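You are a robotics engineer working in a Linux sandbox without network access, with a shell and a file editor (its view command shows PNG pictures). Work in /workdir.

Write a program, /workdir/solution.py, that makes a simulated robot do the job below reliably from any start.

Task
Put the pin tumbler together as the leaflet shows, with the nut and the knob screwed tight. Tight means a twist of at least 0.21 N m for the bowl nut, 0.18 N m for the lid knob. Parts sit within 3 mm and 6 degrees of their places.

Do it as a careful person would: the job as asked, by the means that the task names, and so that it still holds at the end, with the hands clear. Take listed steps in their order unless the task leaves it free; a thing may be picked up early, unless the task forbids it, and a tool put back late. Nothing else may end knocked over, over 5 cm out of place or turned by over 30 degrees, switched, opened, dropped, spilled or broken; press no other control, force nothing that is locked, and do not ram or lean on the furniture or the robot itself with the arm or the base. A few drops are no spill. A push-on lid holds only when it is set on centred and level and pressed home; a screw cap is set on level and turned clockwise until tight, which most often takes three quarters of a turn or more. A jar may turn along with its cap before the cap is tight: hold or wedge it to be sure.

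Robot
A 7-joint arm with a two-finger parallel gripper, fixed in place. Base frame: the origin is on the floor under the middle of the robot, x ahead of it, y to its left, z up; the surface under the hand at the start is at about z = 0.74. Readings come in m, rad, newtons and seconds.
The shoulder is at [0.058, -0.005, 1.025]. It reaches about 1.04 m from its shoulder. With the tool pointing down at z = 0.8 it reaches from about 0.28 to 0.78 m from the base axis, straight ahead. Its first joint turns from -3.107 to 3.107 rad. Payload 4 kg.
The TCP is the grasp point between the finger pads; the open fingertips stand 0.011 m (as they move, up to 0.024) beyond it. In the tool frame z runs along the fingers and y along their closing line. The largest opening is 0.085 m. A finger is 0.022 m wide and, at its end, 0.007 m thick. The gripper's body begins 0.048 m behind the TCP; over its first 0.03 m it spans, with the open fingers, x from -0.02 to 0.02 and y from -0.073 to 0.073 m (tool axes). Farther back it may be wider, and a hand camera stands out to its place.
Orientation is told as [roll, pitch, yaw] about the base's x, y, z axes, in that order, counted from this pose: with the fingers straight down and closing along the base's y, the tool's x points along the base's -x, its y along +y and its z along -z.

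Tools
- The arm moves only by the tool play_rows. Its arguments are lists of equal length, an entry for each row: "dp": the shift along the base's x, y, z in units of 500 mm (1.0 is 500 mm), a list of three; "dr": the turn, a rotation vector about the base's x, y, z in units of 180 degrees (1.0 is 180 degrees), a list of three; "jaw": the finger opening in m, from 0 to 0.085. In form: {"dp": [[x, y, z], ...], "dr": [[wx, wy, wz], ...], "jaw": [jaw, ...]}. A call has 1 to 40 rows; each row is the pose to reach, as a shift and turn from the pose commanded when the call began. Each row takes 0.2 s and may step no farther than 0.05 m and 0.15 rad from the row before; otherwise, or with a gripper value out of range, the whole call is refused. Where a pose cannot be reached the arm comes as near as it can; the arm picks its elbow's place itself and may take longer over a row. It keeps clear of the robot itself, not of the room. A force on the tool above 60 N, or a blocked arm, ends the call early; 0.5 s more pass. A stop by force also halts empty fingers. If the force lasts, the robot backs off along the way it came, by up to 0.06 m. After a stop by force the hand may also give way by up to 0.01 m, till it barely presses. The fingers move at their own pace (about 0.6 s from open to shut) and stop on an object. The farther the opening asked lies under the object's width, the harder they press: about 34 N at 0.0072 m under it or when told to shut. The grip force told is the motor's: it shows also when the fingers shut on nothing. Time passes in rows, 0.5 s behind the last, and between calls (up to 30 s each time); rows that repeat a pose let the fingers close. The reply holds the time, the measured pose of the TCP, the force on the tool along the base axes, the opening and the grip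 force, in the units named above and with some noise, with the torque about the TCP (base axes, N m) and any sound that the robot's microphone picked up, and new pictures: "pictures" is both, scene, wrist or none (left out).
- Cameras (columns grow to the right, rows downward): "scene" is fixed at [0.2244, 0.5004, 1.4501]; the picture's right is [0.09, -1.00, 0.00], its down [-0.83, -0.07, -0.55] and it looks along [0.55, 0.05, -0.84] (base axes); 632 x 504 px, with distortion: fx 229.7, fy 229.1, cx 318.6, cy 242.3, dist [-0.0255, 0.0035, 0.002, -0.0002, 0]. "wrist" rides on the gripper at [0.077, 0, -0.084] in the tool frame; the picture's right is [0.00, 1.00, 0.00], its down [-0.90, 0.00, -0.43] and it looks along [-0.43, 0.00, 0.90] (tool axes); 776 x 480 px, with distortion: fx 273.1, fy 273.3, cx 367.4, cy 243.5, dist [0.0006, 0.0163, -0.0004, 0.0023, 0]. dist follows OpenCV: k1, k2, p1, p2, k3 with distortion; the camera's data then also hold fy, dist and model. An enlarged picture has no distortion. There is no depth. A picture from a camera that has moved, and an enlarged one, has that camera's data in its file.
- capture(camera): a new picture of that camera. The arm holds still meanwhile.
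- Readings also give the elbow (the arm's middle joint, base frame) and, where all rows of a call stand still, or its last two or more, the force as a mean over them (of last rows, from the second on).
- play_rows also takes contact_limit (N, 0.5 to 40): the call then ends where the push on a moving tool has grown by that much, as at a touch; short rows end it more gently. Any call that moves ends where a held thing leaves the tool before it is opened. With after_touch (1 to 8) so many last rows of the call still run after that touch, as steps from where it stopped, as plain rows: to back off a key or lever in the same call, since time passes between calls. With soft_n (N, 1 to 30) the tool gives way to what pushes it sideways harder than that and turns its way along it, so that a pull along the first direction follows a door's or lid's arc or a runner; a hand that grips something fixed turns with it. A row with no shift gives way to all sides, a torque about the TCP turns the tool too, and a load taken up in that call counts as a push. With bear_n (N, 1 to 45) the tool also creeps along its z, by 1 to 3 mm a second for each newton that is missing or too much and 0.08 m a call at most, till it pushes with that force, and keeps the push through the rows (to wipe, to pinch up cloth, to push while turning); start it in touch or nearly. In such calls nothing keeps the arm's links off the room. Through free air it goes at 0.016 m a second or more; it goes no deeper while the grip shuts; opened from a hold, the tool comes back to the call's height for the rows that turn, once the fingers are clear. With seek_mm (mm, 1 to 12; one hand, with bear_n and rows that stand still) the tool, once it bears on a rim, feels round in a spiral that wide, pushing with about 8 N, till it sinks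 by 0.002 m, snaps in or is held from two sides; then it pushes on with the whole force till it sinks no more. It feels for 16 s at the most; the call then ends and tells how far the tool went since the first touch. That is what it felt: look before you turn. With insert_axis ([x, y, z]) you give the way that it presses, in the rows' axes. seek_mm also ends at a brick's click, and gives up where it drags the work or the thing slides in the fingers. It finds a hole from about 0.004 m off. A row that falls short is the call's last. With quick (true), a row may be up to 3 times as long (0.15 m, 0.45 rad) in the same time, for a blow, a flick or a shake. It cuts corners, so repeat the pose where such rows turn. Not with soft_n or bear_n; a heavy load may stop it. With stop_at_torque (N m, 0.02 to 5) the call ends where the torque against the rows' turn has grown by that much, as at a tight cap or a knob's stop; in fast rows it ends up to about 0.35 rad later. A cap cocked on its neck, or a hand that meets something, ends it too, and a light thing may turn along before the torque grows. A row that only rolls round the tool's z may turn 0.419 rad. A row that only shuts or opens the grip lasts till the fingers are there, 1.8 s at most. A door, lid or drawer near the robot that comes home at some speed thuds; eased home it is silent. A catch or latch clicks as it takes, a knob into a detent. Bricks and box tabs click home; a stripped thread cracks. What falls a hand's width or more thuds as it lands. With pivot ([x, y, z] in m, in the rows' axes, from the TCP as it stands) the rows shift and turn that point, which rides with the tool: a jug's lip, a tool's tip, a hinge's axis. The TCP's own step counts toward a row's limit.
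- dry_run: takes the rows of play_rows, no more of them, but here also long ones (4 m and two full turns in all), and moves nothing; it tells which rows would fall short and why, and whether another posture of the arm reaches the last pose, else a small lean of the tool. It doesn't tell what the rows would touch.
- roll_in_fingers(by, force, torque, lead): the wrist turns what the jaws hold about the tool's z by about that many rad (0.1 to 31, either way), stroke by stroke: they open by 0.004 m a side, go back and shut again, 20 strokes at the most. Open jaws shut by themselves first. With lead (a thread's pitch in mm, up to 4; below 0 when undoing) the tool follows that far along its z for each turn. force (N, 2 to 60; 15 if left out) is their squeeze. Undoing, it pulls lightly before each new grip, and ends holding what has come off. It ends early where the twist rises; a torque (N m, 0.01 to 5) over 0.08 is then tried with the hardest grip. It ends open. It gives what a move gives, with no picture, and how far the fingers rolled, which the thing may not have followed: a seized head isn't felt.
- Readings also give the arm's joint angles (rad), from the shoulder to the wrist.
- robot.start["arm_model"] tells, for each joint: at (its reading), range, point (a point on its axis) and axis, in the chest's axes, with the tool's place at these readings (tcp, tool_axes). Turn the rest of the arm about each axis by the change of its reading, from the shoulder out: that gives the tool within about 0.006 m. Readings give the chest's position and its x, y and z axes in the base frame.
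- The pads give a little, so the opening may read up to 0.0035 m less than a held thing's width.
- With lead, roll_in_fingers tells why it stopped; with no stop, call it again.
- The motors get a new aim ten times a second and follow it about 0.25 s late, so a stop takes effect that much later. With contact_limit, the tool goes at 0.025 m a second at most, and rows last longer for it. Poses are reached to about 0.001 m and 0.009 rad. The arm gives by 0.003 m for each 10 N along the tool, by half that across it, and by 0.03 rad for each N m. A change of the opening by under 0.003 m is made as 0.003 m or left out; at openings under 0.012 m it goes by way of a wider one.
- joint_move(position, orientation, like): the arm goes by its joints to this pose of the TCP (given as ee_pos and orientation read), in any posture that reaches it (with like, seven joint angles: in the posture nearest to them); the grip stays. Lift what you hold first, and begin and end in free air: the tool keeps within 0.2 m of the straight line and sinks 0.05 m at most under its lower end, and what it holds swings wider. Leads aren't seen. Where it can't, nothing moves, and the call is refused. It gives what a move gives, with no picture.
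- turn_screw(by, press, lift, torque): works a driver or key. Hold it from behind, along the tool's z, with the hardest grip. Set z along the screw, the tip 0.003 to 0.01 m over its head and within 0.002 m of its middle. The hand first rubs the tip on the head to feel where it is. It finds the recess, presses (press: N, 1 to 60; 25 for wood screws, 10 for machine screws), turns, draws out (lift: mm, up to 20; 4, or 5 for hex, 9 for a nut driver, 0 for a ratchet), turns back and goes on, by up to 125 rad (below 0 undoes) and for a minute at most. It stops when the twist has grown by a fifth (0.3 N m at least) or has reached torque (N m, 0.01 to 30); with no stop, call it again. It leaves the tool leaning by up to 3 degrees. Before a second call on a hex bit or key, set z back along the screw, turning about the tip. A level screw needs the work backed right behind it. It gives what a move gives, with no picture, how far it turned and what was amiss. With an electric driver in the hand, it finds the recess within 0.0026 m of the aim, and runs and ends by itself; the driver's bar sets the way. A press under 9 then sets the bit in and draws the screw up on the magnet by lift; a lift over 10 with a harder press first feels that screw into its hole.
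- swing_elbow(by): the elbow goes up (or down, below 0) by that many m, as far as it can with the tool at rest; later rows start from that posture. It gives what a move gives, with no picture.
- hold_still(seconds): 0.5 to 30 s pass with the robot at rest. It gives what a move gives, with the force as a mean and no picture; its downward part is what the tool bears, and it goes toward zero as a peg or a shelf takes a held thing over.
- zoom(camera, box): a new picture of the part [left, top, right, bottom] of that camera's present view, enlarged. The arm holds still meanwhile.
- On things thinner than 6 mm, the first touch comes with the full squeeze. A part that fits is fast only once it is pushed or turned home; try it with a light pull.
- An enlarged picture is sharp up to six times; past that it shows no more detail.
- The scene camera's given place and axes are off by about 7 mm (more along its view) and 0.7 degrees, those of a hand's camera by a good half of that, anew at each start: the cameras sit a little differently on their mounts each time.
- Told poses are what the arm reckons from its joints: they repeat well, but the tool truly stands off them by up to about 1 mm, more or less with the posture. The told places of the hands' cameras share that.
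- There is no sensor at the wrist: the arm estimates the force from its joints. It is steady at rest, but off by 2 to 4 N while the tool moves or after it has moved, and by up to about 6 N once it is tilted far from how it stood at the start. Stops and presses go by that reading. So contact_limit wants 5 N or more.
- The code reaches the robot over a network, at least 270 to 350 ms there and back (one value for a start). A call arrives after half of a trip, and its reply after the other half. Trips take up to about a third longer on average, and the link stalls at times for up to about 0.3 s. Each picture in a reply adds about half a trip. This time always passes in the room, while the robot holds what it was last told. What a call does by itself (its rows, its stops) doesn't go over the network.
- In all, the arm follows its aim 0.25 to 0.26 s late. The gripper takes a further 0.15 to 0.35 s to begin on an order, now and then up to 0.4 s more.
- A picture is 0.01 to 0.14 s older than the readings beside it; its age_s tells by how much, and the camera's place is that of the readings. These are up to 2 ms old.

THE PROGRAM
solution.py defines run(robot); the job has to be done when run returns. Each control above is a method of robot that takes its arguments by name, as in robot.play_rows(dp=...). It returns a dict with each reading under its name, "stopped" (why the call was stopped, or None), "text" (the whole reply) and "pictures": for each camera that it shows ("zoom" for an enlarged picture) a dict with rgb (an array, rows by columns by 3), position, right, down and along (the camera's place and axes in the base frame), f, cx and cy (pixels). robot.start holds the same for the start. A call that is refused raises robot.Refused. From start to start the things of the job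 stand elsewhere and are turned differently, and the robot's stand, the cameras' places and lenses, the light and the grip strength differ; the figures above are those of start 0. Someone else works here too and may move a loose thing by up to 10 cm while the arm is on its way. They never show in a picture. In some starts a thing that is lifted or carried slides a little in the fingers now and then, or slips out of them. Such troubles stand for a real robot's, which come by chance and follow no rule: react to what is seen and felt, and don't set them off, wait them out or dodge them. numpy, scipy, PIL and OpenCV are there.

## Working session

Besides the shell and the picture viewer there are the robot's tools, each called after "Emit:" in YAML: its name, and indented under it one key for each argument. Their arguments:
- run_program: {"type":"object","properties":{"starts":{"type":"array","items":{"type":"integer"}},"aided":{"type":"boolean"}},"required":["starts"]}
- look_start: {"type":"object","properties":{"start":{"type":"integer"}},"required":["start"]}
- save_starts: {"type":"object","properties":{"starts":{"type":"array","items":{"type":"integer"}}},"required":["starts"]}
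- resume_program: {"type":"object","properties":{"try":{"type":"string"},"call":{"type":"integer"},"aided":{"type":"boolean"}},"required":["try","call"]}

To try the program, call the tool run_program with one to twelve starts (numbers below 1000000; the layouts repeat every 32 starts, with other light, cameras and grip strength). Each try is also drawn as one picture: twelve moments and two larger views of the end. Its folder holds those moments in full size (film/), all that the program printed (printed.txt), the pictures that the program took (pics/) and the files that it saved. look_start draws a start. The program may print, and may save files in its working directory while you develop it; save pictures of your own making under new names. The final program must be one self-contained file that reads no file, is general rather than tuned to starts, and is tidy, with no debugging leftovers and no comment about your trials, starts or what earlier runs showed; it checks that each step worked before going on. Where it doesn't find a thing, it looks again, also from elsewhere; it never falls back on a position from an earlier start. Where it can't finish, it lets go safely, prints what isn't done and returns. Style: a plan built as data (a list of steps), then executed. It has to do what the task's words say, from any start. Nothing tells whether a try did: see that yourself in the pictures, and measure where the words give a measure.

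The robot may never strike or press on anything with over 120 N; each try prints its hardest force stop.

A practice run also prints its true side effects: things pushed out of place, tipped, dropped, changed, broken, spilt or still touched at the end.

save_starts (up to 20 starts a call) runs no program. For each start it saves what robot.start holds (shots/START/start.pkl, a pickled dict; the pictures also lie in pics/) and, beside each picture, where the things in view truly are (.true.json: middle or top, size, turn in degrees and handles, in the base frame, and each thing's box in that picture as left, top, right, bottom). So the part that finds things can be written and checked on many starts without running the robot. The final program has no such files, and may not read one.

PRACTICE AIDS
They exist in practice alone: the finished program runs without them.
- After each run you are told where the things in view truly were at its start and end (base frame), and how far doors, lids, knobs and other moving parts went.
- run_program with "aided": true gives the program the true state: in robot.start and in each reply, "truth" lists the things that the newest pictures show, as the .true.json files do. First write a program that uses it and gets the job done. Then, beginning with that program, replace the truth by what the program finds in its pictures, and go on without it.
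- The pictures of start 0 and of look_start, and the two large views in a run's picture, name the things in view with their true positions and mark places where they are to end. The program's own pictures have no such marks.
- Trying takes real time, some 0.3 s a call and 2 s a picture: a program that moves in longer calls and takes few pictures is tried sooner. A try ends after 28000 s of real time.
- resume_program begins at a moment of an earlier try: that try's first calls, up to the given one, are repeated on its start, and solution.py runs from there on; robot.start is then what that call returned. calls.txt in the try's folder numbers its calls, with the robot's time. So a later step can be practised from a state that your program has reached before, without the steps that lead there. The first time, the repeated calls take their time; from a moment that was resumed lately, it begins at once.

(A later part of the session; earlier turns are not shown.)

```bash
cd /workdir && cat src/30_see.py src/35_spot.py
```

```text
# ---------------------------------------------------------------- pictures

FAINTEST_EDGE = 1.5


class View:
    """A picture of the hand camera, with the camera's and the tool's pose."""

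    def __init__(self, picture, mount, correction, opening):
        self.rgb = np.asarray(picture["rgb"])
        self.size = np.array(self.rgb.shape[1::-1])
        self.focal = np.array([picture["f"], picture.get("fy", picture["f"])])
        self.centre = np.array([picture["cx"], picture["cy"]])
        self.dist = picture.get("dist")
        self.told = told_pose(picture)
        self.tool = self.told @ np.linalg.inv(mount)
        self.pose = self.told @ correction
        self.opening = opening
        self.smooth = cv2.GaussianBlur(self.rgb.astype(np.float32), (0, 0), 1.0)

    @property
    def position(self):
        return self.pose[:3, 3]

    def project(self, points, pose=None):
        pose = self.pose if pose is None else pose
        local = (points - pose[:3, 3]) @ pose[:3, :3]
        flat = np.clip(local[..., :2] / np.maximum(local[..., 2:], 1e-3), -3, 3)
        if self.dist is not None:
            k1, k2, p1, p2, k3 = self.dist
            x, y = flat[..., 0], flat[..., 1]
            r2 = x * x + y * y
            gain = 1 + r2 * (k1 + r2 * (k2 + r2 * k3))
            flat = np.stack([x * gain + 2 * p1 * x * y + p2 * (r2 + 2 * x * x),
                             y * gain + p1 * (r2 + 2 * y * y) + 2 * p2 * x * y], axis=-1)
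        return flat * self.focal + self.centre

    def shows(self, points):
        """Which of these points are inside the picture and not behind the gripper."""
        pixels = self.project(points)
        seen = np.all((pixels > 3) & (pixels < self.size - 4), axis=-1)
        to_tool = np.linalg.inv(self.tool)
        eye = carry(to_tool, self.position)
        rays = carry(to_tool, points) - eye + 1e-9
        for low, high in gripper_boxes(self.opening):
            a, b = (low - eye) / rays, (high - eye) / rays
            enter, leave = np.minimum(a, b).max(axis=-1), np.maximum(a, b).min(axis=-1)
            seen &= (enter > leave) | (enter > 1)
        return seen

    def edges_across(self, pixels, normals, reach):
        """The offset along each normal of the best colour edge, and whether there is one."""
        steps = np.arange(-reach - 1, reach + 1.01, 0.5)
        along = normals[:, ::-1] * [1, -1]
        profile = 0
        for side in (-1.5, 0, 1.5):
            spots = (pixels + side * along)[:, None] + normals[:, None] * steps[:, None]
            profile += np.stack([map_coordinates(self.smooth[..., c], spots.T[::-1], order=1,
                                                 mode="nearest").T for c in range(3)], -1) / 3
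        slope = np.linalg.norm(profile[:, 2:] - profile[:, :-2], axis=-1)
        steps = steps[1:-1]
        before, here, after = slope[:, :-2], slope[:, 1:-1], slope[:, 2:]
        peaks = np.where((here >= before) & (here >= after), here, 0)
        best = np.argmax(peaks * np.exp(-(steps[1:-1] / reach) ** 2), axis=1)
        a, b, c = (values[np.arange(len(best)), best] for values in (before, peaks, after))
        offset = steps[1:-1][best] + 0.25 * (a - c) / np.minimum(a - 2 * b + c, -1e-3)
        return offset, b > FAINTEST_EDGE

    def edge_field(self, blur):
        """Per pixel, the strength of the colour edge (0 to 1) with twice its direction."""
        image = cv2.GaussianBlur(self.smooth, (0, 0), blur)
        gx, gy = (cv2.Sobel(image, cv2.CV_32F, *order) * blur / 8 for order in ((1, 0), (0, 1)))
        doubled = np.stack([(gx * gx - gy * gy).sum(-1), 2 * (gx * gy).sum(-1)], axis=-1)
        strength = np.sqrt(np.linalg.norm(doubled, axis=-1))
        nearby = cv2.dilate(strength, np.ones((2 * round(1.5 * blur) + 1,) * 2, np.uint8))
        return unit(doubled) * (strength / (nearby + 3 * FAINTEST_EDGE))[..., None]


def told_pose(picture):
    axes = np.column_stack([picture["right"], picture["down"], picture["along"]])
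    return pose_at(picture["position"], Rotation.from_matrix(axes).as_matrix())


def gripper_boxes(opening):
    """Boxes in the tool frame, as (low, high) corners, round the fingers, links and palm."""
    tip, gap = fingertip(opening), opening / 2 - 0.5 * MM
    boxes = [([-0.012, gap, -0.03], [0.012, gap + 0.010, tip + MM]),
             ([-0.015, gap, -0.03], [0.015, gap + 0.018, tip - 0.018]),
             ([-0.021, gap + 0.004, -0.09], [0.021, gap + 0.036, tip - 0.038]),
             ([-0.021, 0.0, -0.09], [0.021, 0.045, PALM])]
    mirror = np.array([1, -1, 1])
    return [(np.array(low) * side, np.array(high) * side)
            for low, high in boxes for side in (1, mirror)]


# ---------------------------------------------------------------- outlines

@dataclass
class Outline:
    """Points on a part's edges. One counts only where its `facing` points at the camera."""
    points: np.ndarray
    tangents: np.ndarray
    facing: np.ndarray

    def __add__(self, other):
        return Outline(np.vstack([self.points, other.points]),
                       np.vstack([self.tangents, other.tangents]),
                       np.vstack([self.facing, other.facing]))

    def moved(self, pose):
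        return Outline(carry(pose, self.points), self.tangents @ pose[:3, :3].T,
                       self.facing @ pose[:3, :3].T)

    def __getitem__(self, which):
        return Outline(self.points[which], self.tangents[which], self.facing[which])

    def rim(self):
        """Its outermost edges."""
        radial = np.linalg.norm(self.points[:, :2], axis=1)
        return self[radial > 0.9 * radial.max()]

    def seen_in(self, view, pose):
        """The points that this view shows of the part at this pose, their pixels and normals."""
        placed = self.moved(pose)
        toward = (placed.facing * unit(view.position - placed.points)).sum(axis=1)
        seen = view.shows(placed.points) & ((toward > 0.04) | ~self.facing.any(axis=1))
        pixels = view.project(placed.points[seen])
        along = unit(view.project(placed.points[seen] + 1e-5 * placed.tangents[seen]) - pixels)
        return self.points[seen], pixels, along[:, ::-1] * [1, -1]


def ring(radius, z, count=48, side=0, slope=0.0, lobes=0, swell=0.0):
    """A level ring (mm); with side 1 or -1 only its part near to or far from the camera."""
    angles = np.arange(count) * 2 * np.pi / count

    def curve(at):
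        return (level(at) * (radius + swell * np.cos(lobes * at))[:, None] + z * UP) * MM

    tangents = unit(curve(angles + 1e-4) - curve(angles - 1e-4))
    return Outline(curve(angles), tangents, side * np.cross(tangents, UP) + slope * UP)


def frame(length, width, z, count=16):
    """A level rectangle (mm)."""
    corners = np.array([[x * length / 2, y * width / 2, z]
                        for x, y in ((1, 1), (-1, 1), (-1, -1), (1, -1))]) * MM
    sides = np.roll(corners, -1, axis=0) - corners
    points = (corners + np.linspace(0.1, 0.9, count)[:, None, None] * sides).reshape(-1, 3)
    return Outline(points, np.tile(unit(sides), (count, 1)), np.zeros_like(points))


def coils(length, radius):
    """The stripes across the top of a spring (mm) that lies along x."""
    points = grid(2 * MM, level(0.0) * length / 2 * MM, level(np.pi / 2) * 0.65 * radius * MM)
    tangents = np.tile(level(np.pi / 2 + 0.08), (len(points), 1))
    return Outline(points + UP * 1.8 * radius * MM, tangents, np.zeros_like(points))


def repeated(outline, places):
    copies = [outline.moved(pose_at(place)) for place in places]
    return sum(copies[1:], copies[0])


# ---------------------------------------------------------------- fitting

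def grid(step, *spans):
    """Shifts in these steps, as far as each of the spans (vectors) reaches either way."""
    counts = [round(np.linalg.norm(span) / step) for span in spans]
    return np.array([sum(k * step * unit(np.asarray(span)) for k, span in zip(ks, spans))
                     for ks in product(*(range(-count, count + 1) for count in counts))])


def level_grid(step, span):
    return grid(step, level(0.0) * span, level(np.pi / 2) * span)


def edge_scores(views, outline, poses, shifts, step):
    """How well (up to 1) the outline lies on edges, for each pose with each of the shifts."""
    scores = np.zeros((len(poses), len(shifts)))
    for view in views:
        distance = np.linalg.norm(carry(poses[0], outline.points.mean(axis=0)) - view.position)
        edges = view.edge_field(max(1.0, 0.6 * step * view.focal[0] / distance))
        for score, pose in zip(scores, poses):
            points, _, normals = outline.seen_in(view, pose)
            across, down = normals.T
            doubled = np.column_stack([across ** 2 - down ** 2, 2 * across * down])
            pixels = view.project(carry(pose, points) + shifts[:, None])
            pixels = np.clip(np.rint(pixels), 0, view.size - 1).astype(int)
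            agreement = (edges[pixels[..., 1], pixels[..., 0]] * doubled).sum(axis=-1)
            score += np.maximum(agreement, -0.1).sum(axis=1) / max(len(points), 30)
    return scores / len(views)


def best_of(views, outline, poses, shifts, step, count=3, spacing=0.0):
    """Among these poses, with each of the shifts, the few whose outlines lie best on edges."""
    scores, best = edge_scores(views, outline, poses, shifts, step), []
    while len(best) < count and scores.max() > -1:
        pose, shift = np.unravel_index(scores.argmax(), scores.shape)
        best.append(shifted(poses[pose], shifts[shift]))
        scores[:, np.linalg.norm(shifts - shifts[shift], axis=1) < spacing + 2.5 * step] = -1
    return best


def fit(views, outline, pose, spread, reaches=(6, 4, 2.5, 2.5), camera_spread=None):
    """Snaps the outline onto the edges in the views.

    `spread` tells how far the pose may be off, along and about its own axes. With
    `camera_spread` the camera's place on its mount is fitted too. Gives the pose, the share
    of the outline that lies on edges, and the camera's correction.
    """
    spread = np.concatenate([spread, np.zeros(6) if camera_spread is None else camera_spread])
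    free = np.flatnonzero(spread)
    scaled = np.zeros(len(free))
    starts = [view.pose for view in views]

    def unpack(values):
        full = np.zeros(12)
        full[free] = values * spread[free]
        return pose @ nudge(full[:6]), nudge(full[6:])

    def misses(values):
        placed, correction = unpack(values)
        return np.concatenate([
            ((view.project(carry(placed, points), start @ correction) - found) * normals).sum(1)
            for view, start, (points, found, normals) in zip(views, starts, matches)])

    for reach in reaches:
        placed, correction = unpack(scaled)
        matches, expected = [], 0
        for view, start in zip(views, starts):
            view.pose = start @ correction
            points, pixels, normals = outline.seen_in(view, placed)
            expected += len(points)
            if len(points) < 12:
                return placed, 0.0, correction
            offset, ok = view.edges_across(pixels, normals, reach)
            matches.append((points[ok], (pixels + normals * offset[:, None])[ok], normals[ok]))
        for _ in range(4):
            miss = misses(scaled)
            slopes = np.column_stack([(misses(scaled + 1e-3 * axis) - miss) / 1e-3
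                                      for axis in np.eye(len(free))])
            weights = 1 / (1 + (miss / max(0.7, reach / 4)) ** 2)
            normal = slopes.T @ (slopes * weights[:, None]) + 4 * np.eye(len(free))
            scaled -= np.linalg.solve(normal, slopes.T @ (weights * miss) + 4 * scaled)
    placed, correction = unpack(scaled)
    return placed, np.sum(abs(misses(scaled)) < 1.2) / expected, correction


# ---------------------------------------------------------------- spotting things on the mat

CELL = 0.003


def ramp(value, low, high):
    return np.clip((value - low) / (high - low), 0, 1)


def colour_shares(rgb):
    """For each colour's name, how much (0 to 1) each pixel has that colour."""
    r, g, b = np.moveaxis(rgb + 4.0, -1, 0)
    blue = ramp(b / g, 1.25, 1.5)
    green = ramp(g / r, 1.22, 1.4) * (1 - blue)
    red = ramp(r / g, 1.5, 1.8)
    return dict(blue=blue, green=green, red=red, plain=np.clip(1 - blue - green - red, 0, 1))


@dataclass
class Patch:
    """How a thing looks from above: a disc, or with a `length` a bar, at some height."""
    colour: str
    width: float
    height: float
    length: float = 0.0

    def stencils(self, yaw):
        """Weights for the cells inside the patch and for those just round it."""
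        cells = int(max(self.length, self.width) / CELL * 0.6) + 6
        x, y = np.meshgrid(*[np.arange(-cells, cells + 1) * CELL] * 2)
        along, across = x * np.cos(yaw) + y * np.sin(yaw), y * np.cos(yaw) - x * np.sin(yaw)
        beyond = np.hypot(x, y) - self.width / 2
        if self.length:
            beyond = np.maximum(abs(along) - self.length / 2, abs(across) - self.width / 2)
        inside, border = (beyond < -MM) & (beyond > -0.02), (beyond > 3 * MM) & (beyond < 0.012)
        return [(mask / mask.sum()).astype(np.float32) for mask in (inside, border)]


def spots(views, patch, count=4):
    """Level poses on the table where the views show this patch with the mat round it."""
    corner = np.mean([view.position for view in views], axis=0) - [0.6, 0.6, 0]
    x, y = np.meshgrid(*[corner[axis] + np.arange(400) * CELL for axis in (0, 1)])
    points = np.stack([x, y, np.full_like(x, TABLE + patch.height)], axis=-1)
    seen, coloured, mat = np.zeros((3, *x.shape), np.float32)
    for view in views:
        shown = view.shows(points)
        pixels = view.project(points).astype(np.float32)
        shares = colour_shares(cv2.remap(view.smooth, pixels, None, cv2.INTER_LINEAR))
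        seen += shown
        coloured += shown * shares[patch.colour]
        mat = np.maximum(mat, shown * shares["green"])
    coloured *= (1 - mat) / np.maximum(seen, 1)
    seen = np.minimum(seen, 1)

    def share(layer, stencil):
        return cv2.filter2D(layer, -1, stencil) / np.maximum(cv2.filter2D(seen, -1, stencil), 0.7)

    yaws = np.arange(0, np.pi, 0.06) if patch.length else [0.0]
    scores = np.array([share(coloured, inside) * share(mat, border)
                       for inside, border in map(patch.stencils, yaws)])
    score = scores.max(axis=0) * (np.hypot(x - SHOULDER[0], y - SHOULDER[1]) < 1.0)
    found, best = [], score.max()
    while len(found) < count and score.max() > max(0.35, 0.55 * best):
        cell = np.unravel_index(score.argmax(), score.shape)
        yaw = yaws[scores[:, cell[0], cell[1]].argmax()]
        found.append(upright(x[cell], y[cell], TABLE, yaw))
        score[np.hypot(x - x[cell], y - y[cell]) < 0.8 * max(patch.width, patch.length)] = 0
    return found
```

```bash
cd /workdir && cat src/40_parts.py src/50_grip.py
```

```text
# ---------------------------------------------------------------- the parts

NEAR, FAR = 1, -1
PEGS = 59.4 * MM * level(np.arange(4) * np.pi / 2)
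SPRING_POSTS = [np.array([along, 0, 8]) * MM for along in (-125, -85, -45, -5)]
WASHER_POST = np.array([40, 0, 14]) * MM
NUT_POST = np.array([105, 0, 8]) * MM


@dataclass(eq=False)
class Part:
    """What is known of a kind of part.

    `solids` are tubes (inner radius, outer radius, top; mm) that the hand keeps clear of.
    The jaws close on `width`, `off_axis` from the middle, with their tips `tips` over the
    underside. A part that is not round repeats itself after a turn of `period`.
    """
    name: str
    patch: Patch
    outline: Outline
    solids: list
    period: float = 0.0
    width: float = 0.0
    tips: float = 0.0
    off_axis: float = 0.0
    weight: float = 0.0

    @property
    def radius(self):
        return max(outer for _, outer, _ in self.solids) * MM

    @property
    def height(self):
        return max(top for _, _, top in self.solids) * MM

    @property
    def overlap(self):
        """How far the fingers reach down along it, and so how far it can slide in them."""
        return self.height - self.tips

    @property
    def jaw(self):
        return max(self.width + 0.016, 0.028)

    @property
    def large(self):
        return self.radius > 0.05

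    def fills(self, opening):
        """Whether the shut jaws stand as they do on this part."""
        return max(self.width - 6 * MM, 0.3 * MM) < opening < self.width + 5 * MM


BASE_RIM = ring(80, 47.2, 96, FAR, -0.128)
BASE = Part("base", Patch("plain", 0.16, 0.048),
            BASE_RIM + ring(76.8, 51.8, 48) + repeated(ring(3, 63, 20), PEGS),
            solids=[(0, 86, 52), (54, 65, 63)], period=np.pi / 2)
SPRING = Part("spring", Patch("plain", 0.019, 0.038),
              ring(9.25, 37.7, 64, FAR, 0.3) + ring(5.55, 37.7, 48, NEAR, 0.3)
              + ring(9.3, 0.3, 48, NEAR, -0.35),
              solids=[(0, 9.5, 38)], width=0.019, tips=0.009)
COILS = coils(36, 9.5)
DECK = Part("motor deck", Patch("plain", 0.15, 0.032),
            ring(75, 32.2, 96) + repeated(ring(4.9, 32.2, 12), PEGS),
            solids=[(0, 75, 33), (0, 7, 151)], period=np.pi / 2, width=0.005, tips=0.113,
            weight=5.5)
BOWL = Part("bowl", Patch("blue", 0.17, 0.084),
            ring(85, 84, 72) + ring(81.4, 84, 72) + ring(15, 62, 32) + ring(7.3, 62, 24),
            solids=[(81, 85, 84), (0, 15, 62)], width=0.004, tips=0.054, off_axis=0.0832,
            weight=3.5)
WASHER = Part("washer", Patch("plain", 0.032, 0.005),
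              ring(15.85, 4.85, 64, FAR, 0.3) + ring(15.85, 0.3, 64, NEAR, -0.3)
              + ring(5.6, 4.85, 32, NEAR, 0.3),
              solids=[(0, 16, 5)], width=0.032, tips=-0.003)
NUT = Part("bowl nut", Patch("plain", 0.032, 0.011),
           ring(15.75, 10.5, 64, FAR, 0.3) + ring(15.75, 1, 64, NEAR, -0.3)
           + ring(5.5, 10.5, 32, NEAR, 0.3),
           solids=[(0, 16, 11)], width=0.0315, tips=0.002)
LID = Part("lid", Patch("plain", 0.174, 0.009),
           ring(87, 9.3, 96) + ring(16, 22, 32) + ring(3.75, 22, 16),
           solids=[(0, 87, 9.5), (0, 17, 22)], width=0.033, tips=0.0115, weight=1.0)
KNOB = Part("lid knob", Patch("red", 0.035, 0.018),
            ring(17.35, 19.6, 96, FAR, 0.3, lobes=6, swell=1.25)
            + ring(17.35, 6.4, 96, NEAR, -0.3, lobes=6, swell=1.25)
            + ring(3.5, 19.6, 32, NEAR, 0.3),
            solids=[(0, 18.5, 20)], period=np.pi / 3, width=0.036, tips=0.006)
BOARD = Part("board", Patch("plain", 0.06, 0.008, length=0.3),
             frame(300, 60, 8) + repeated(ring(15.8, 5, 16), [WASHER_POST])
             + repeated(ring(15.5, 10, 24), [NUT_POST]),
             solids=[(0, 30, 8), (0, 4, 22)], period=2 * np.pi)


# ---------------------------------------------------------------- the hand camera

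GOOD_FIT = 0.6
SEARCH_SPAN = 0.12


def best_spin(views, part, pose):
    yaws = np.linspace(-part.period / 2, part.period / 2, 80, endpoint=False)
    return best_of(views, part.outline, [spun(pose, yaw) for yaw in yaws], np.zeros((1, 3)), MM)[0]


def snapped(views, part, guesses, spread):
    """The pose near one of the guesses at which the part's outline lies on edges, or None."""
    best, to_beat = None, GOOD_FIT
    for pose in guesses:
        if part.period:
            pose = best_spin(views, part, fit(views, part.outline, pose, [*spread, 0], (6, 4))[0])
        pose, quality, _ = fit(views, part.outline, pose, [*spread, 0.03 * bool(part.period)])
        if quality > to_beat:
            best, to_beat = pose, quality + 0.05
    return best


def sightings(views, part, point, floors, top):
    """Poses of such parts round the point: level on a floor, or leaning anywhere up to `top`."""
    step, sway = (5 * MM, 0.18) if part.large else (2.5 * MM, 0.45)
    middle = part.outline.points.mean(axis=0)
    poses = [pose_at(middle + [*point[:2], z], turn(swing)) @ pose_at(-middle)
             for z in np.arange(TABLE, top, 3 * step)
             for swing in level_grid(sway, 1.0) if np.linalg.norm(swing) <= 1.0]
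    shifts = level_grid(step, SEARCH_SPAN)
    for guess in best_of(views, part.outline[::3], poses, shifts, step, 8, part.radius):
        pose = snapped(views, part, [guess], [step, step, 3 * step, sway, sway])
        if pose is not None and tilt_of(pose) * part.radius < 2.5 * MM:
            height = next((z for z in floors if abs(z - pose[2, 3]) < 2.5 * MM), pose[2, 3])
            pose = snapped(views, part, [upright(*pose[:2, 3], height, yaw_of(pose))],
                           [MM, MM, 0, 0, 0])
        if pose is not None and pose[2, 3] > TABLE - 3 * MM:
            yield pose


def standing_springs(views, point, floor):
    """Poses of the springs that stand at this height round the point."""
    shifts = level_grid(2 * MM, SEARCH_SPAN)
    for guess in best_of(views, SPRING.outline[::2], [upright(*point[:2], floor)], shifts, 2 * MM,
                         count=8, spacing=SPRING.radius):
        pose = snapped(views, SPRING, [guess], [2 * MM, 2 * MM, 0, 0, 0])
        if pose is not None:
            yield pose


def toppled_springs(views, point, floors):
    """The pose of a spring that lies on its side near the point, if its stripes show."""
    poses = [upright(*point[:2], z, yaw) for z in floors for yaw in np.arange(0, np.pi, 0.2)]
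    pose = best_of(views, COILS[::2], poses, level_grid(2 * MM, SEARCH_SPAN), MM)[0]
    poses = [spun(pose, yaw) for yaw in np.linspace(-0.3, 0.3, 11)]
    shifts = grid(MM, pose[:3, 0] * 0.012, pose[:3, 1] * 0.005, UP * 0.005)
    pose = best_of(views, COILS, poses, shifts, MM)[0]
    if edge_scores(views, COILS, [pose], np.zeros((1, 3)), MM).max() > 0.3:
        yield pose @ nudge([-SPRING.height / 2, 0, SPRING.radius, 0, np.pi / 2, 0])


class Eye:
    """Takes pictures with the hand camera and measures parts in them."""

    def __init__(self, arm):
        self.arm = arm
        self.mounts = []
        self.correction = np.eye(4)
        self.doubt = 8 * MM
        self.wide = self.view_of(arm.robot.start["pictures"]["wrist"])

    def view_of(self, picture):
        self.mounts.append(np.linalg.inv(self.arm.pose) @ told_pose(picture))
        mounts = np.array(self.mounts)
        self.mount = pose_at(np.median(mounts[:, :3, 3], axis=0),
                             Rotation.from_matrix(mounts[:, :3, :3]).mean().as_matrix())
        return View(picture, self.mount, self.correction, self.arm.opening)

    def look(self):
        return self.view_of(self.arm.robot.capture(camera="wrist")["pictures"]["wrist"])

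    def zoom(self, part, pose, margin):
        """An enlarged picture of the part with a margin round it."""
        camera = self.arm.pose @ self.mount @ self.correction
        points = carry(pose, part.outline.points)
        pixels = self.wide.project(points, camera)
        scale = self.wide.focal / max((points.mean(axis=0) - camera[:3, 3]) @ camera[:3, 2], 0.05)
        middle = (pixels.min(axis=0) + pixels.max(axis=0)) / 2
        half = np.maximum(np.ptp(pixels, axis=0) / 2 + margin * scale, 0.055 * scale)
        low = np.clip(middle - half, 0, self.wide.size - 60)
        high = np.clip(middle + half, low + 60, self.wide.size)
        reply = self.arm.robot.zoom(camera="wrist", box=[int(edge) for edge in (*low, *high)])
        return self.view_of(reply["pictures"]["zoom"])

    def measure(self, part, guess, span, rise=0.0):
        """The pose of a part that stands within `span` of the guess, or None if none does.

        Its height may be off by `rise`.
        """
        view = self.zoom(part, guess, span + rise + 5 * MM)
        step = np.clip(span / 10, 0.5 * MM, 3 * MM)
        yaws = np.linspace(-0.08, 0.08, 17) if part.patch.length else [0.0]
        shifts = grid(step, level(0.0) * span, level(np.pi / 2) * span, UP * rise)
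        guesses = best_of([view], part.outline, [spun(guess, yaw) for yaw in yaws], shifts, step)
        pose = snapped([view], part, guesses, [span, span, rise, 0, 0])
        return None if pose is None or abs(pose[2, 3] - guess[2, 3]) > rise + 2 * MM else pose

    def measure_held(self, part, held):
        """The part's pose in the tool frame after a slide in the fingers, or None.

        A large part may have swung as well; on a small one a slight swing does not show.
        """
        slide = max(part.overlap, 0.015)
        view = self.zoom(part, self.arm.pose @ held, 0.015)
        swings, sideways, tilt, step = (0.6, 4 * MM, 0.05, MM) if part.large else (0, 0, 0, MM / 2)
        pads = pose_at([0, 0, fingertip(part.width) - 0.012])
        poses = [view.tool @ pads @ pose_at(np.zeros(3), turn(swing)) @ np.linalg.inv(pads) @ held
                 for swing in grid(0.02, [0, swings, 0])]
        shifts = grid(step, view.tool[:3, 0] * sideways, UP * slide)
        leeway = sideways + 0.3 * MM
        pose = snapped([view], part, best_of([view], part.outline, poses, shifts, step),
                       [leeway, leeway, 3 * MM, tilt, tilt])
        return None if pose is None else np.linalg.inv(view.tool) @ pose

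    def calibrate(self, views, base):
        """Fits the camera's place on its mount to views of the base; gives the base's pose."""
        leeway = [5 * MM] * 3 + [0.007] * 3
        base, _, rough = fit(views, BASE_RIM, base, [5 * MM, 5 * MM, 0, 0, 0, 0],
                             (40, 30, 20, 12, 6, 3), leeway)
        base, quality, fine = fit(views, BASE.outline, best_spin(views, BASE, base),
                                  [MM, MM, 0, 0, 0, 0.02], (3, 2.5, 2.5), leeway)
        if quality < GOOD_FIT:
            raise Trouble("the base does not show clearly")
        self.correction = self.correction @ rough @ fine
        self.doubt = 0.0
        return base


# ---------------------------------------------------------------- choosing grips

TWISTS = np.linspace(-2.4, 2.4, 49)
LEANS = np.arange(0, 0.85, 0.05)
STEEP = np.radians([-30, 60])
PAD_HALF_WIDTH = 0.011
BODY = (np.array([-0.045, -0.045, -0.25]), np.array([0.045, 0.045, -0.078]))
CAMERA = (np.array([0.04, -0.03, -0.11]), np.array([0.10, 0.03, -0.065]))


@dataclass(eq=False)
class Thing:
    """A part and its pose, which is a guess while it is `lost`.

    `post` is its place on the board while it stands there, `home` where it stood at first.
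    """
    part: Part
    post: np.ndarray = None
    pose: np.ndarray = None
    home: np.ndarray = None
    lost: bool = False

    @property
    def position(self):
        return self.pose[:3, 3]

    @property
    def leaning(self):
        return tilt_of(self.pose) > 0.01

    def tubes(self):
        """Its solids, as rows of x, y, inner radius, outer radius and top."""
        stretch = max(self.part.patch.length - self.part.patch.width, 0) / 2
        return [(x, y, inner * MM, outer * MM, z + top * MM)
                for x, y, z in carry(self.pose, grid(0.02, level(0.0) * stretch))
                for inner, outer, top in self.part.solids]


def hand_points(opening):
    shares = np.array(list(product(np.linspace(0, 1, 4), repeat=3)))
    return np.vstack([low + shares * (high - low)
                      for low, high in (*gripper_boxes(opening), BODY, CAMERA)])


def crowding(tool, opening, tubes):
    """How near the hand comes to tubes that reach up to it: 0 is clear, 1 a touch, more a clash."""
    points = carry(tool, hand_points(opening))
    lowest = points[:, 2].min()
    x, y, inner, outer, top = tubes[tubes[:, 4] > lowest].T[..., None]
    radial = np.hypot(points[:, 0] - x, points[:, 1] - y)
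    beyond = np.array([np.maximum(inner - radial, radial - outer), points[:, 2] - top])
    gaps = np.hypot(*np.maximum(beyond, 0)) + np.minimum(beyond.max(axis=0), 0)
    return (1 - gaps.min(initial=0.015) / 0.015) ** 2 + 9 * (lowest < TABLE - 3 * MM)


def strain(tool):
    """How badly a pose suits the arm: twisted, stretched, folded or with a straight wrist."""
    span, twist = np.linalg.norm(to_wrist(tool)), abs(wrist_twist(tool))
    beyond = max(span - STRETCH + 0.004, FOLD - span, 0)
    return twist + 500 * beyond + 10 * max(0.5 - wrist_bend(tool), twist - TWISTS[-1], 0)


def grip_on(thing, pose, twist, lean=0.0, side=0):
    """The tool's pose for holding the thing, with the tip leaning toward the camera's side."""
    part, heading = thing.part, bearing(pose[:3, 3]) + twist
    rotation = hand(heading, lean, heading)
    across, closing, along = rotation.T
    tips = max(part.tips, part.height - 0.034 * np.cos(lean) + 0.010 * np.sin(lean))
    if thing.post is None:
        tips = max(tips, MM)
    behind = max(5 * MM, PAD_HALF_WIDTH * np.cos(lean) * (1 - np.sin(lean)))
    corner = UP * tips - level(heading) * behind + closing * side * part.off_axis
    grip = pose_at(corner + PAD_HALF_WIDTH * across - fingertip(part.width) * along, rotation)
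    return nudge([*pose[:3, 3], *swing_of(pose[:3, 2])]) @ grip


def over(part, grip):
    """The grip, raised till the fingertips are above the part."""
    return shifted(grip, UP * (part.overlap + 0.012))


def level_twists(pose):
    """The wrist's twists at which the jaws close level on a part that leans or lies like this."""
    twists = wrap(np.arctan2(pose[1, 2], pose[0, 2]) - bearing(pose[:3, 3]) + np.array([0, np.pi]))
    return twists[abs(twists) < 2.5]


def choose_grip(thing, goal, tubes):
    """The grip that clears the tubes and reaches thing and goal with the least lean, or None."""
    sides = (1, -1) if thing.part.off_axis else (0,)
    leans = [lean for lean in LEANS
             if any(in_reach(shifted(grip_on(thing, goal, twist, lean, side), UP * 0.005))
                    for twist in TWISTS for side in sides)]
    options = []
    for twist, side in product(level_twists(thing.pose) if thing.leaning else TWISTS, sides):
        for lean in leans:
            grip = grip_on(thing, thing.pose, twist, lean, side)
            if in_reach(over(thing.part, grip)):
                crowded = crowding(grip, thing.part.jaw, tubes)
                options.append((4 * lean + 0.15 * abs(twist) + 6 * crowded, grip))
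                if crowded < 0.5:
                    break
    return min(options, key=lambda option: option[0])[1] if options else None


def side_grips(part, pose, leans, skews=(0.0,)):
    """Grips on a part that lies on its side, each with the pose that the part then has."""
    middle = carry(pose, UP * part.height / 2)
    for twist, lean, skew, roll in product(level_twists(pose), leans, skews, skews):
        heading = bearing(middle) + twist + skew
        head = level(heading) * (1 if lean < 0 else -1)
        rotation = turn(head * roll / 2) @ hand(heading, lean, heading)
        grip = pose_at(middle + head * 3 * MM - rotation[:, 2] * 0.015, rotation)
        lowest = carry(grip, hand_points(part.width))[:, 2].min()
        yield (shifted(grip, UP * (middle[2] - part.radius + MM - lowest)),
               nudge([*(middle - head * part.height / 2), *swing_of(head)]))


def choose_turnover(thing, places, tubes):
    """For a part on its side: the grip, the part's pose in it, and its new pose on the table.

    A steep grip lets the part be stood up. Where there is no room for one, the part is only
    laid down where there will be.
    """
    def cost(tool):
        return strain(tool) + 20 * crowding(tool, part.jaw, tubes)

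    def best_grip(*choices):
        return min(side_grips(part, *choices), key=lambda option: cost(option[0]))

    part = thing.part
    grip, pose = best_grip(thing.pose, STEEP)
    goals = [upright(*place[:2], TABLE, yaw) for place in places for yaw in np.arange(0, 6.2, 0.3)]
    if cost(grip) < 6:
        held = np.linalg.inv(grip) @ pose
        return grip, held, min(goals, key=lambda goal: cost(goal @ np.linalg.inv(held)))
    grip, pose = best_grip(thing.pose, (-0.25, 0.0, 0.3, 0.6), (-0.35, 0.0, 0.35))
    held = np.linalg.inv(grip) @ pose
    lying = pose_at(UP * part.radius - pose[:3, 2] * part.height / 2, pose[:3, :3])
    return grip, held, min(
        (goal @ lying for goal in goals),
        key=lambda goal: cost(goal @ np.linalg.inv(held)) + 3 * cost(best_grip(goal, STEEP)[0]))


def choose_yaw(goal, held, period):
    """The goal, turned by a whole number of periods, at which the arm holds the part best."""
    return min((spun(goal, yaw) for yaw in np.arange(0, 2 * np.pi, period or 0.1)),
               key=lambda pose: strain(pose @ np.linalg.inv(held)))
```

```bash
cd /workdir && sed -n 1,400p src/60_job.py
```

```text
# ---------------------------------------------------------------- the job

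def outward(radius, degrees):
    return SHOULDER + radius * level(np.radians(degrees))


SURVEY = [outward(0.55, degrees) for degrees in (8, 38, 68)]
FURTHER_LOOKS = [outward(0.8, 65), outward(0.8, 15), outward(0.55, -22), outward(0.55, 98)]
CAMERA_HEIGHT = 1.14
TRAVEL_RADIUS = 0.65
HEADROOM = 0.02
TORQUE_MARGINS = (0.21, 0.17, 0.13, 0.10, 0.08)
TRIES = 4
STEP_TRIES = 10


@dataclass
class Seat:
    """Where a part belongs, in the frame of the thing that it goes `on`.

    The part is lined up at the height `entry` and comes to rest `thread` above its place,
    which is as far as it is then screwed down, by `lead` (mm) a turn, till it holds `torque`.
    """
    on: str
    place: np.ndarray
    entry: float
    keyed: bool = False
    thread: float = 0.0
    lead: float = 0.0
    torque: float = 0.0


class Job:
    """Keeps track of the things and does the plan's steps. A step that fails raises Trouble."""

    def __init__(self, robot):
        self.arm = Arm(robot)
        self.eye = Eye(self.arm)
        self.things = {part.name: Thing(part) for part in (BASE, BOARD, DECK, BOWL, LID, KNOB)}
        self.things.update({f"spring {number}": Thing(SPRING, post)
                            for number, post in enumerate(SPRING_POSTS, 1)})
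        self.things.update(washer=Thing(WASHER, WASHER_POST), nut=Thing(NUT, NUT_POST))
        self.overview = []
        self.tumbler = []
        self.load = None
        self.held = None
        self.refuge = None

    # ------------------------------------------------------------ moving

    def others(self, thing):
        return [other for other in self.things.values()
                if other is not thing and other.pose is not None]

    def tubes(self, besides):
        return np.array([tube for other in self.others(besides)
                         for tube in other.tubes()]).reshape(-1, 5)

    def load_pose(self):
        return self.arm.pose @ self.held

    def carrying_to(self, pose):
        """The tool's pose that brings the load to this pose."""
        return pose @ np.linalg.inv(self.held)

    def check_hold(self):
        if self.load and not self.load.part.fills(self.arm.opening):
            thing, self.load = self.load, None
            here = self.load_pose()[:3, 3]
            here += (thing.position - here) * min(1.0, 0.06 / (apart(thing.position, here) + MM))
            thing.pose, thing.lost = upright(*here[:2], TABLE), True
            raise Slipped(f"the {thing.part.name} has slipped out of the fingers")

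    def go(self, *goals, **options):
        stopped = self.arm.follow(*goals, **options)["stopped"]
        self.check_hold()
        if stopped:
            raise Trouble(f"the arm was held up: {stopped}")

    def hang(self, tool):
        """How much room the hand needs below the TCP, with what it holds sliding in it."""
        lowest = carry(tool, hand_points(0.0))[:, 2].min() - HEADROOM
        if self.load:
            part = self.load.part
            underside = carry(tool @ self.held, ring(part.radius / MM, 0).points)[:, 2].min()
            lowest = min(lowest, underside - max(HEADROOM, part.overlap + 3 * MM))
        return tool[2, 3] - lowest

    def travel(self, goal, jaw=FULLY_OPEN):
        """Rises, crosses over all that stands near the way, and stops above the goal.

        The way keeps to the robot's side of the table, in front of the leaflet. Empty fingers
        take the opening `jaw` once they are up.
        """
        start = self.arm.aim
        route = [start, drawn_in(start, TRAVEL_RADIUS), drawn_in(goal, TRAVEL_RADIUS), goal]
        if apart(start[:3, 3], goal[:3, 3]) < 0.05:
            route = [start, goal]
        track = np.vstack([np.linspace(a[:2, 3], b[:2, 3], 12) for a, b in zip(route, route[1:])])
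        x, y, _, outer, top = self.tubes(self.load).T
        gaps = np.hypot(track[:, :1] - x, track[:, 1:] - y).min(axis=0) - outer
        width = 0.14 + (self.load.part.radius + self.load.part.off_axis if self.load else 0)
        floor = top[gaps < width].max(initial=TABLE)
        route = [reaching(shifted(pose, UP * max(floor + self.hang(pose) - pose[2, 3], 0)))
                 for pose in route]
        if route[0][2, 3] > start[2, 3] + 2 * MM:
            self.go(*[reaching(shifted(start, UP * share * (route[0][2, 3] - start[2, 3])))
                      for share in (0.25, 0.5, 1)], pace=0.8)
        self.arm.jaw = 0.0 if self.load else jaw
        self.go(*route[1:], pace=0.8 if self.load else 1.0)

    def hover(self, goal, jaw=FULLY_OPEN):
        self.travel(goal, jaw)
        if np.linalg.norm(goal[:3, 3] - self.arm.position) > 2 * MM:
            self.go(goal)

    # ------------------------------------------------------------ finding

    def lookout(self, point):
        """The tool's pose from which the camera looks straight down at this point."""
        rotation = hand(bearing(point), 0.44, bearing(point))
        camera = drawn_in(upright(point[0], point[1], CAMERA_HEIGHT), 0.8)[:3, 3]
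        return pose_at(camera - rotation @ self.eye.mount[:3, 3], rotation)

    def look_down_at(self, point):
        self.hover(self.lookout(point))
        return self.eye.look()

    def survey(self):
        self.arm.unfold(self.lookout(SURVEY[0]))
        self.overview = [self.look_down_at(point) for point in SURVEY]

    def looks(self, *first):
        """Pictures from above these points, and then from all over the table."""
        return ([self.look_down_at(point)] for point in (*first, *FURTHER_LOOKS, *SURVEY))

    def taken(self, thing, pose):
        """Whether another thing is known to stand there, or to show a like top there."""
        own = np.array(replace(thing, pose=pose).tubes())[:, None]
        x, y, _, outer, top = np.moveaxis(abs(own - self.tubes(thing)), -1, 0)
        alike = np.max([np.hypot(x, y), 2 * outer, 4 * top - 6 * MM], axis=0) < 0.4 * own[..., 3]
        return alike.any() or any(
            apart(pose[:3, 3], other.position) < 0.7 * min(thing.part.radius, other.part.radius)
            and (other.part is thing.part or abs(pose[2, 3] - other.position[2]) < 3 * MM)
            for other in self.others(thing) if not other.lost)

    def find(self, thing):
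        """Measures a thing that stands on the mat, looking round for it as far as needed."""
        part = thing.part
        known = thing.pose is not None
        looks = self.looks(thing.position) if known else chain([self.overview], self.looks())
        for guess in chain([thing.pose] * known,
                           (spot for views in looks for spot in spots(views, part.patch))):
            if self.taken(thing, guess):
                continue
            self.hover(self.lookout(guess[:3, 3]))
            pose = self.eye.measure(part, guess, min(0.03, part.radius), self.eye.doubt)
            if pose is not None:
                thing.pose = thing.home = upright(*pose[:2, 3], TABLE, yaw_of(pose))
                for rider in self.things.values():
                    if part is BOARD and rider.post is not None:
                        rider.pose = rider.home = thing.pose @ pose_at(rider.post)
                return
        raise Trouble(f"the {part.name} is nowhere to be seen")

    def floors(self, thing, point, within=0.0):
        """The heights of the table and of the broad things at this point, from the lowest up."""
        x, y, inner, outer, top = self.tubes(thing).T
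        there = np.hypot(x - point[0], y - point[1]) < outer + within
        return np.unique([TABLE, *top[there & (inner == 0) & (outer > 0.02)].round(4)])

    def search_round(self, thing, point):
        """Looks at a point from two sides, and gives the poses near it that the thing may have."""
        part, ahead = thing.part, level(bearing(point))
        views = []
        for side in (-0.1, 0.1):
            self.hover(self.lookout(point - 0.05 * ahead + side * np.cross(UP, ahead)))
            views.append(self.eye.zoom(part, upright(*point[:2], TABLE), SEARCH_SPAN))
        floors = self.floors(thing, point, SEARCH_SPAN)
        if part is not SPRING:
            x, y, _, outer, top = self.tubes(thing).T
            near = np.hypot(x - point[0], y - point[1]) < SEARCH_SPAN + outer
            top = max(top[near].max(initial=TABLE) + 0.01, TABLE + part.radius)
            yield from sightings(views, part, point, floors, top)
            return
        for floor in floors:
            yield from (pose for pose in standing_springs(views, point, floor)
                        if self.floors(thing, pose[:3, 3])[-1] == floor)
        for pose in toppled_springs(views, point, floors):
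            middle = carry(pose, UP * part.height / 2)
            yield shifted(pose, UP * (self.floors(thing, middle)[-1] + part.radius - middle[2]))

    def whereabouts(self, thing):
        """Poses that a part may have: the known one, then what a widening search turns up."""
        if not thing.lost:
            yield thing.pose
        if thing.post is not None:
            before = thing.position
            self.find(self.things["board"])
            if apart(before, thing.position) > 2 * MM:
                yield thing.pose
        thing.post, thing.lost, last = None, True, thing.position
        around = last + 0.11 * level(bearing(last) + np.array([-0.5, 0.5, 1, 0]) * np.pi)
        spotted = (spot[:3, 3] for views in self.looks(last)
                   for spot in spots(views, thing.part.patch, 2) if not self.taken(thing, spot))
        for point in chain([last], around, spotted):
            yield from (pose for pose in self.search_round(thing, point)
                        if not self.taken(thing, pose))
        thing.pose = upright(*last)

    def calibrate(self, base):
        self.find(base)
        views = []
        for twist, height in ((0, 0.15), (-2, 0.15), (0, 0.23), (2, 0.15)):
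            rotation = hand(bearing(base.position) + twist)
            self.hover(reaching(pose_at(base.position + UP * height, rotation)))
            views.append(self.eye.zoom(BASE, base.pose, 0.02))
        base.pose = self.eye.calibrate(views, base.pose)
        self.tumbler = [base]
        for view in self.overview:
            view.pose = view.told @ self.eye.correction

    def inspect(self, thing, guess, span, rise=0.0):
        """Measures a thing on the tumbler from where the hand is, or else from other sides."""
        for twist in (None, 0.5, -1.2, 1.5):
            if twist is not None:
                self.hover(reaching(over(thing.part, grip_on(thing, guess, twist))))
            pose = self.eye.measure(thing.part, guess, span, rise)
            if pose is not None:
                return pose
        raise Trouble(f"the {thing.part.name} does not show where it should be")

    def top_rim(self):
        """The topmost large thing of the tumbler, and its part as far as that always shows."""
        top = [thing for thing in self.tumbler if thing.part.large][-1]
        return top, replace(top.part, outline=top.part.outline.rim(), period=0.0)

    def tumbler_stays(self):
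        top, part = self.top_rim()
        pose = self.eye.measure(part, top.pose, 5 * MM)
        return pose is not None and apart(pose[:3, 3], top.position) < 2 * MM

    def find_tumbler(self):
        top, part = self.top_rim()
        if self.tumbler == [top]:
            return self.find(top)
        if top.part is BASE:
            places = carry(np.linalg.inv(top.pose), [thing.position for thing in self.tumbler[1:]])
            part = replace(BASE, outline=part.outline + repeated(SPRING.outline, places))
        self.hover(self.lookout(top.position))
        pose = self.eye.measure(part, top.pose, 0.11)
        if pose is None:
            raise Trouble("the tumbler does not show where it stood")
        if apart(pose[:3, 3], top.position) > 2 * MM:
            move = pose @ np.linalg.inv(top.pose)
            for thing in self.tumbler:
                thing.pose = move @ thing.pose

    # ------------------------------------------------------------ picking up

    def close_round(self, part, grip, leeway=4 * MM):
        """Lowers the open fingers round the part; they may meet a floor `leeway` too early."""
        above = shifted(grip, UP * (self.arm.position[2] - grip[2, 3]))
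        if self.arm.follow(above, grip, pace=0.25, contact_limit=12)["stopped"]:
            if self.arm.position[2] > grip[2, 3] + leeway:
                raise Trouble(f"the fingers do not get round the {part.name}")
            self.arm.slide(UP * 2 * MM)
        self.arm.settle(grip, within=MM)

    def grasp(self, thing, grip, refuge, **options):
        """Takes the thing; `refuge` is a pose at which it can be set down after trouble."""
        thing.lost = True
        self.close_round(thing.part, grip, **options)
        self.arm.set_jaw(0.0)
        if not thing.part.fills(self.arm.opening):
            self.arm.set_jaw(thing.part.jaw)
            raise Trouble(f"the fingers have missed the {thing.part.name}")
        self.load, self.refuge, thing.post = thing, refuge, None

    def free_places(self, thing):
        """The roomiest places on the mat between the other things."""
        x, y, _, outer, _ = self.tubes(thing).T
        places = np.array([np.mean([other.position for other in three], axis=0)
                           for three in combinations(self.others(thing), 3)])
        room = (np.hypot(places[:, :1] - x, places[:, 1:2] - y) - outer).min(axis=1)
        for _ in range(10):
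            place = places[room.argmax()]
            yield place
            room[apart(places.T, place) < 0.04] = 0
            if room.max() < 0.03:
                break

    def stand_up(self, thing):
        """Takes a part that lies on its side and sets it down where there is room."""
        grip, held, goal = choose_turnover(thing, self.free_places(thing), self.tubes(thing))
        self.hover(over(thing.part, grip), thing.part.jaw)
        self.grasp(thing, grip, goal, leeway=9 * MM)
        self.held = held
        self.hover(self.carrying_to(shifted(goal, UP * 0.015)))
        self.bear_down(goal[2, 3] - 5 * MM, push=6)
        self.let_go()

    def approach(self, thing, goal):
        """Brings the open hand over the thing and gives the grip, as seen from there."""
        for thing.pose in self.whereabouts(thing):
            if tilt_of(thing.pose) > 1.4:
                self.stand_up(thing)
                raise Trouble(f"the {thing.part.name} lay on its side and has been set down anew")
            grip = choose_grip(thing, goal, self.tubes(thing))
            if grip is None:
                continue
            self.hover(over(thing.part, grip), thing.part.jaw)
            pose = self.eye.measure(thing.part, thing.pose, 6 * MM)
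            if pose is not None:
                grip, thing.pose = shifted(grip, pose[:3, 3] - thing.position), pose
                return grip
        raise Trouble(f"the {thing.part.name} is not to be found within reach")

    def pick(self, thing, goal):
        self.grasp(thing, self.approach(thing, goal), thing.home)
        pose = self.eye.measure(thing.part, thing.pose, 8 * MM if thing.part.large else 4 * MM)
        thing.pose = thing.pose if pose is None else pose
        self.held = np.linalg.inv(self.arm.pose) @ thing.pose

    # ------------------------------------------------------------ putting on

    def seat_pose(self, seat, height):
        return self.things[seat.on].pose @ pose_at([*seat.place[:2], height])

    def see_held(self):
        """Measures anew how the load sits in the fingers, and gives its pose."""
        held = self.eye.measure_held(self.load.part, self.held)
        if held is not None:
            self.held = held
        else:
            self.arm.set_jaw(0.0)
            self.check_hold()
            if self.load.part.large:
                raise Trouble(f"the {self.load.part.name} has swung in the fingers")
        return self.load_pose()

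    def line_up(self, goal):
        """Brings the load to the goal and holds it there, whatever it does in the fingers."""
        for _ in range(TRIES):
            shift, twist = step_between(self.see_held(), goal)
            if np.linalg.norm(shift) < 2 * MM and np.linalg.norm(twist) < 0.02:
                return self.arm.settle(self.carrying_to(goal), self.held[:3, 3])
            stages = (shifted(goal, UP * max(-shift[2], 0)), goal)
            self.go(*[reaching(self.carrying_to(stage)) for stage in stages], pace=0.5)
        raise Trouble(f"the {self.load.part.name} does not keep its place in the fingers")

    def bear_down(self, height, push):
        """Lowers the load toward this height and a little past it, till it bears."""
        self.arm.slide(UP * (height - 8 * MM - self.load_pose()[2, 3]), 4 * MM,
                       contact_limit=push + self.load.part.weight)
        self.check_hold()

    def lower(self, height, push):
        """Lowers the load till it bears; tells whether it has come down to this height."""
        gap = self.load_pose()[2, 3] - height
        for _ in range(TRIES):
            self.bear_down(height, push)
            gap, before = self.see_held()[2, 3] - height, gap
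            if gap < -4 * MM:
                raise Trouble(f"nothing bears the {self.load.part.name} at its place")
            if gap < 2.5 * MM or gap > before - 2 * MM:
                break
        return gap < 2.5 * MM

    def thread_on(self, entry, height):
        """Lowers the load over its peg or rod; where it sticks, tries a little to each side."""
        ahead = level(bearing(entry[:3, 3]))
        aside = np.cross(UP, ahead)
        for number, way in enumerate((0 * UP, ahead, -ahead, aside, -aside)):
            self.line_up(shifted(entry, way * 1.3 * MM))
            if self.lower(height, push=6 + number):
                return
            self.arm.slide(UP * (entry[2, 3] - self.load_pose()[2, 3]))
        raise Trouble(f"the {self.load.part.name} does not go down to its place")

    def let_go(self):
        thing, self.load = self.load, None
        thing.pose = upright(*self.load_pose()[:3, 3], yaw_of(self.load_pose()))
        self.arm.set_jaw(thing.part.jaw)
        self.go(reaching(over(thing.part, self.arm.aim)), pace=0.5)

    def carry_over(self, seat):
        """Brings the load over its seat, and gives the pose at which it is to be lined up."""
        period = self.load.part.period * seat.keyed
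        entry = choose_yaw(self.seat_pose(seat, seat.entry), self.held, period)
        self.travel(self.carrying_to(entry))
        return entry

    def put(self, thing, seat):
        self.pick(thing, self.seat_pose(seat, seat.entry))
        entry = self.carry_over(seat)
        if not thing.part.large and not self.tumbler_stays():
            self.find_tumbler()
            entry = self.carry_over(seat)
        rest = self.seat_pose(seat, seat.place[2] + seat.thread)[:3, 3]
```

```bash
cd /workdir && sed -n 401,900p src/60_job.py
```

```text
        try:
            self.thread_on(entry, rest[2])
            self.let_go()
        except Slipped as slip:
            print(f"{slip} over its place")
        pose = self.inspect(thing, upright(*rest, yaw_of(entry)), 4 * MM,
                            rise=4 * MM * thing.part.large)
        if apart(pose[:3, 3], rest) > 2.8 * MM or pose[2, 3] - rest[2] > 2.8 * MM:
            raise Trouble(f"the {thing.part.name} has not come to rest in its place")
        thing.pose, thing.lost = upright(*pose[:2, 3], rest[2], yaw_of(pose)), False
        self.tumbler.append(thing)

    # ------------------------------------------------------------ screwing down

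    def screw(self, thing, by, torque, lead):
        """Turns a part on the rod and measures it; tells whether it has held the torque."""
        part, grip = thing.part, reaching(grip_on(thing, thing.pose, 0.0))
        if np.linalg.norm(grip[:3, 3] - self.arm.position) > 0.008:
            self.hover(reaching(over(part, grip)), part.jaw)
        self.close_round(part, grip)
        firm = self.arm.roll(by, torque, lead)
        self.arm.set_jaw(part.jaw)
        self.arm.unwind()
        guess = shifted(thing.pose, UP * (self.arm.position[2] - grip[2, 3]))
        height = self.inspect(thing, guess, MM, rise=5 * MM)[2, 3]
        thing.pose = pose_at([*guess[:2, 3], height], guess[:3, :3])
        return firm

    def tighten(self, thing, seat):
        """Screws a part down till it has twice held more than its torque at its place.

        The margin asked for shrinks with each go at the seat, since weak fingers slip early.
        """
        home = self.seat_pose(seat, seat.place[2])[2, 3]
        margins, stops = list(TORQUE_MARGINS), 0
        for _ in range(10):
            turns = (thing.position[2] - home) / MM / seat.lead
            by = 2.5 if stops else np.clip(2 * np.pi * turns + 4, 4, 30)
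            firm = self.screw(thing, by, seat.torque + margins[0], seat.lead)
            gap = thing.position[2] - home
            if firm and gap > 0.55 * seat.thread:
                self.screw(thing, -4, seat.torque + margins[0], seat.lead)
                continue
            stops += firm
            if stops == 2:
                return
            if stops or turns * seat.lead < 1.5:
                margins = margins[1:] or margins
        raise Trouble(f"the {thing.part.name} does not come tight")

    # ------------------------------------------------------------ after trouble

    def put_back(self):
        """Sets the load down at its refuge or, if the way is barred, where it is."""
        with suppress(Trouble):
            self.hover(reaching(over(self.load.part, self.carrying_to(self.refuge))))
        if self.load:
            self.bear_down(TABLE, push=8)
            self.let_go()

    def recover(self):
        """Frees the hand and looks whether the tumbler still stands where it stood."""
        if self.load:
            self.put_back()
        if self.tumbler:
            with suppress(Trouble):
                self.find_tumbler()

    def stand_clear(self):
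        if self.load:
            self.put_back()
        self.hover(self.lookout(SURVEY[0]))


# ---------------------------------------------------------------- the plan

def on_rod(height, **thread):
    return Seat("motor deck", UP * height, entry=0.155, **thread)


NUT_SEAT = on_rod(0.099, thread=8.5 * MM, lead=1.5, torque=0.21)
KNOB_SEAT = on_rod(0.132, thread=4 * MM, lead=1.0, torque=0.18)

PLAN = [
    (Job.survey,),
    (Job.calibrate, "base"),
    *[(Job.find, name) for name in ("motor deck", "bowl", "lid", "lid knob", "board")],
    *[(Job.put, f"spring {number}", Seat("base", peg + UP * 0.050, entry=0.067))
      for number, peg in enumerate(PEGS, 1)],
    (Job.put, "motor deck", Seat("base", UP * 0.060, entry=0.085, keyed=True)),
    (Job.put, "bowl", on_rod(0.032)),
    (Job.put, "washer", on_rod(0.094)),
    (Job.put, "nut", NUT_SEAT),
    (Job.tighten, "nut", NUT_SEAT),
    (Job.put, "lid", on_rod(0.110)),
    (Job.put, "lid knob", KNOB_SEAT),
    (Job.tighten, "lid knob", KNOB_SEAT),
    (Job.stand_clear,),
]


def title(step):
    return " ".join([step[0].__name__.replace("_", " "), *step[1:2]])


def attempt(job, step):
    """Does a step, trying again after trouble; tells whether it is done."""
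    action, *details = step
    for again in range(STEP_TRIES):
        try:
            if again and action is not Job.stand_clear:
                job.recover()
            action(job, *[job.things[name] for name in details[:1]], *details[1:])
            return True
        except (Trouble, job.arm.robot.Refused) as trouble:
            print(f"{title(step)}: {trouble}")
    return False


def run(robot):
    job = Job(robot)
    for number, step in enumerate(PLAN):
        if not attempt(job, step):
            attempt(job, PLAN[-1])
            print("Not done:", ", ".join(map(title, PLAN[number:-1])))
            return
    print("The pin tumbler is put together.")
```

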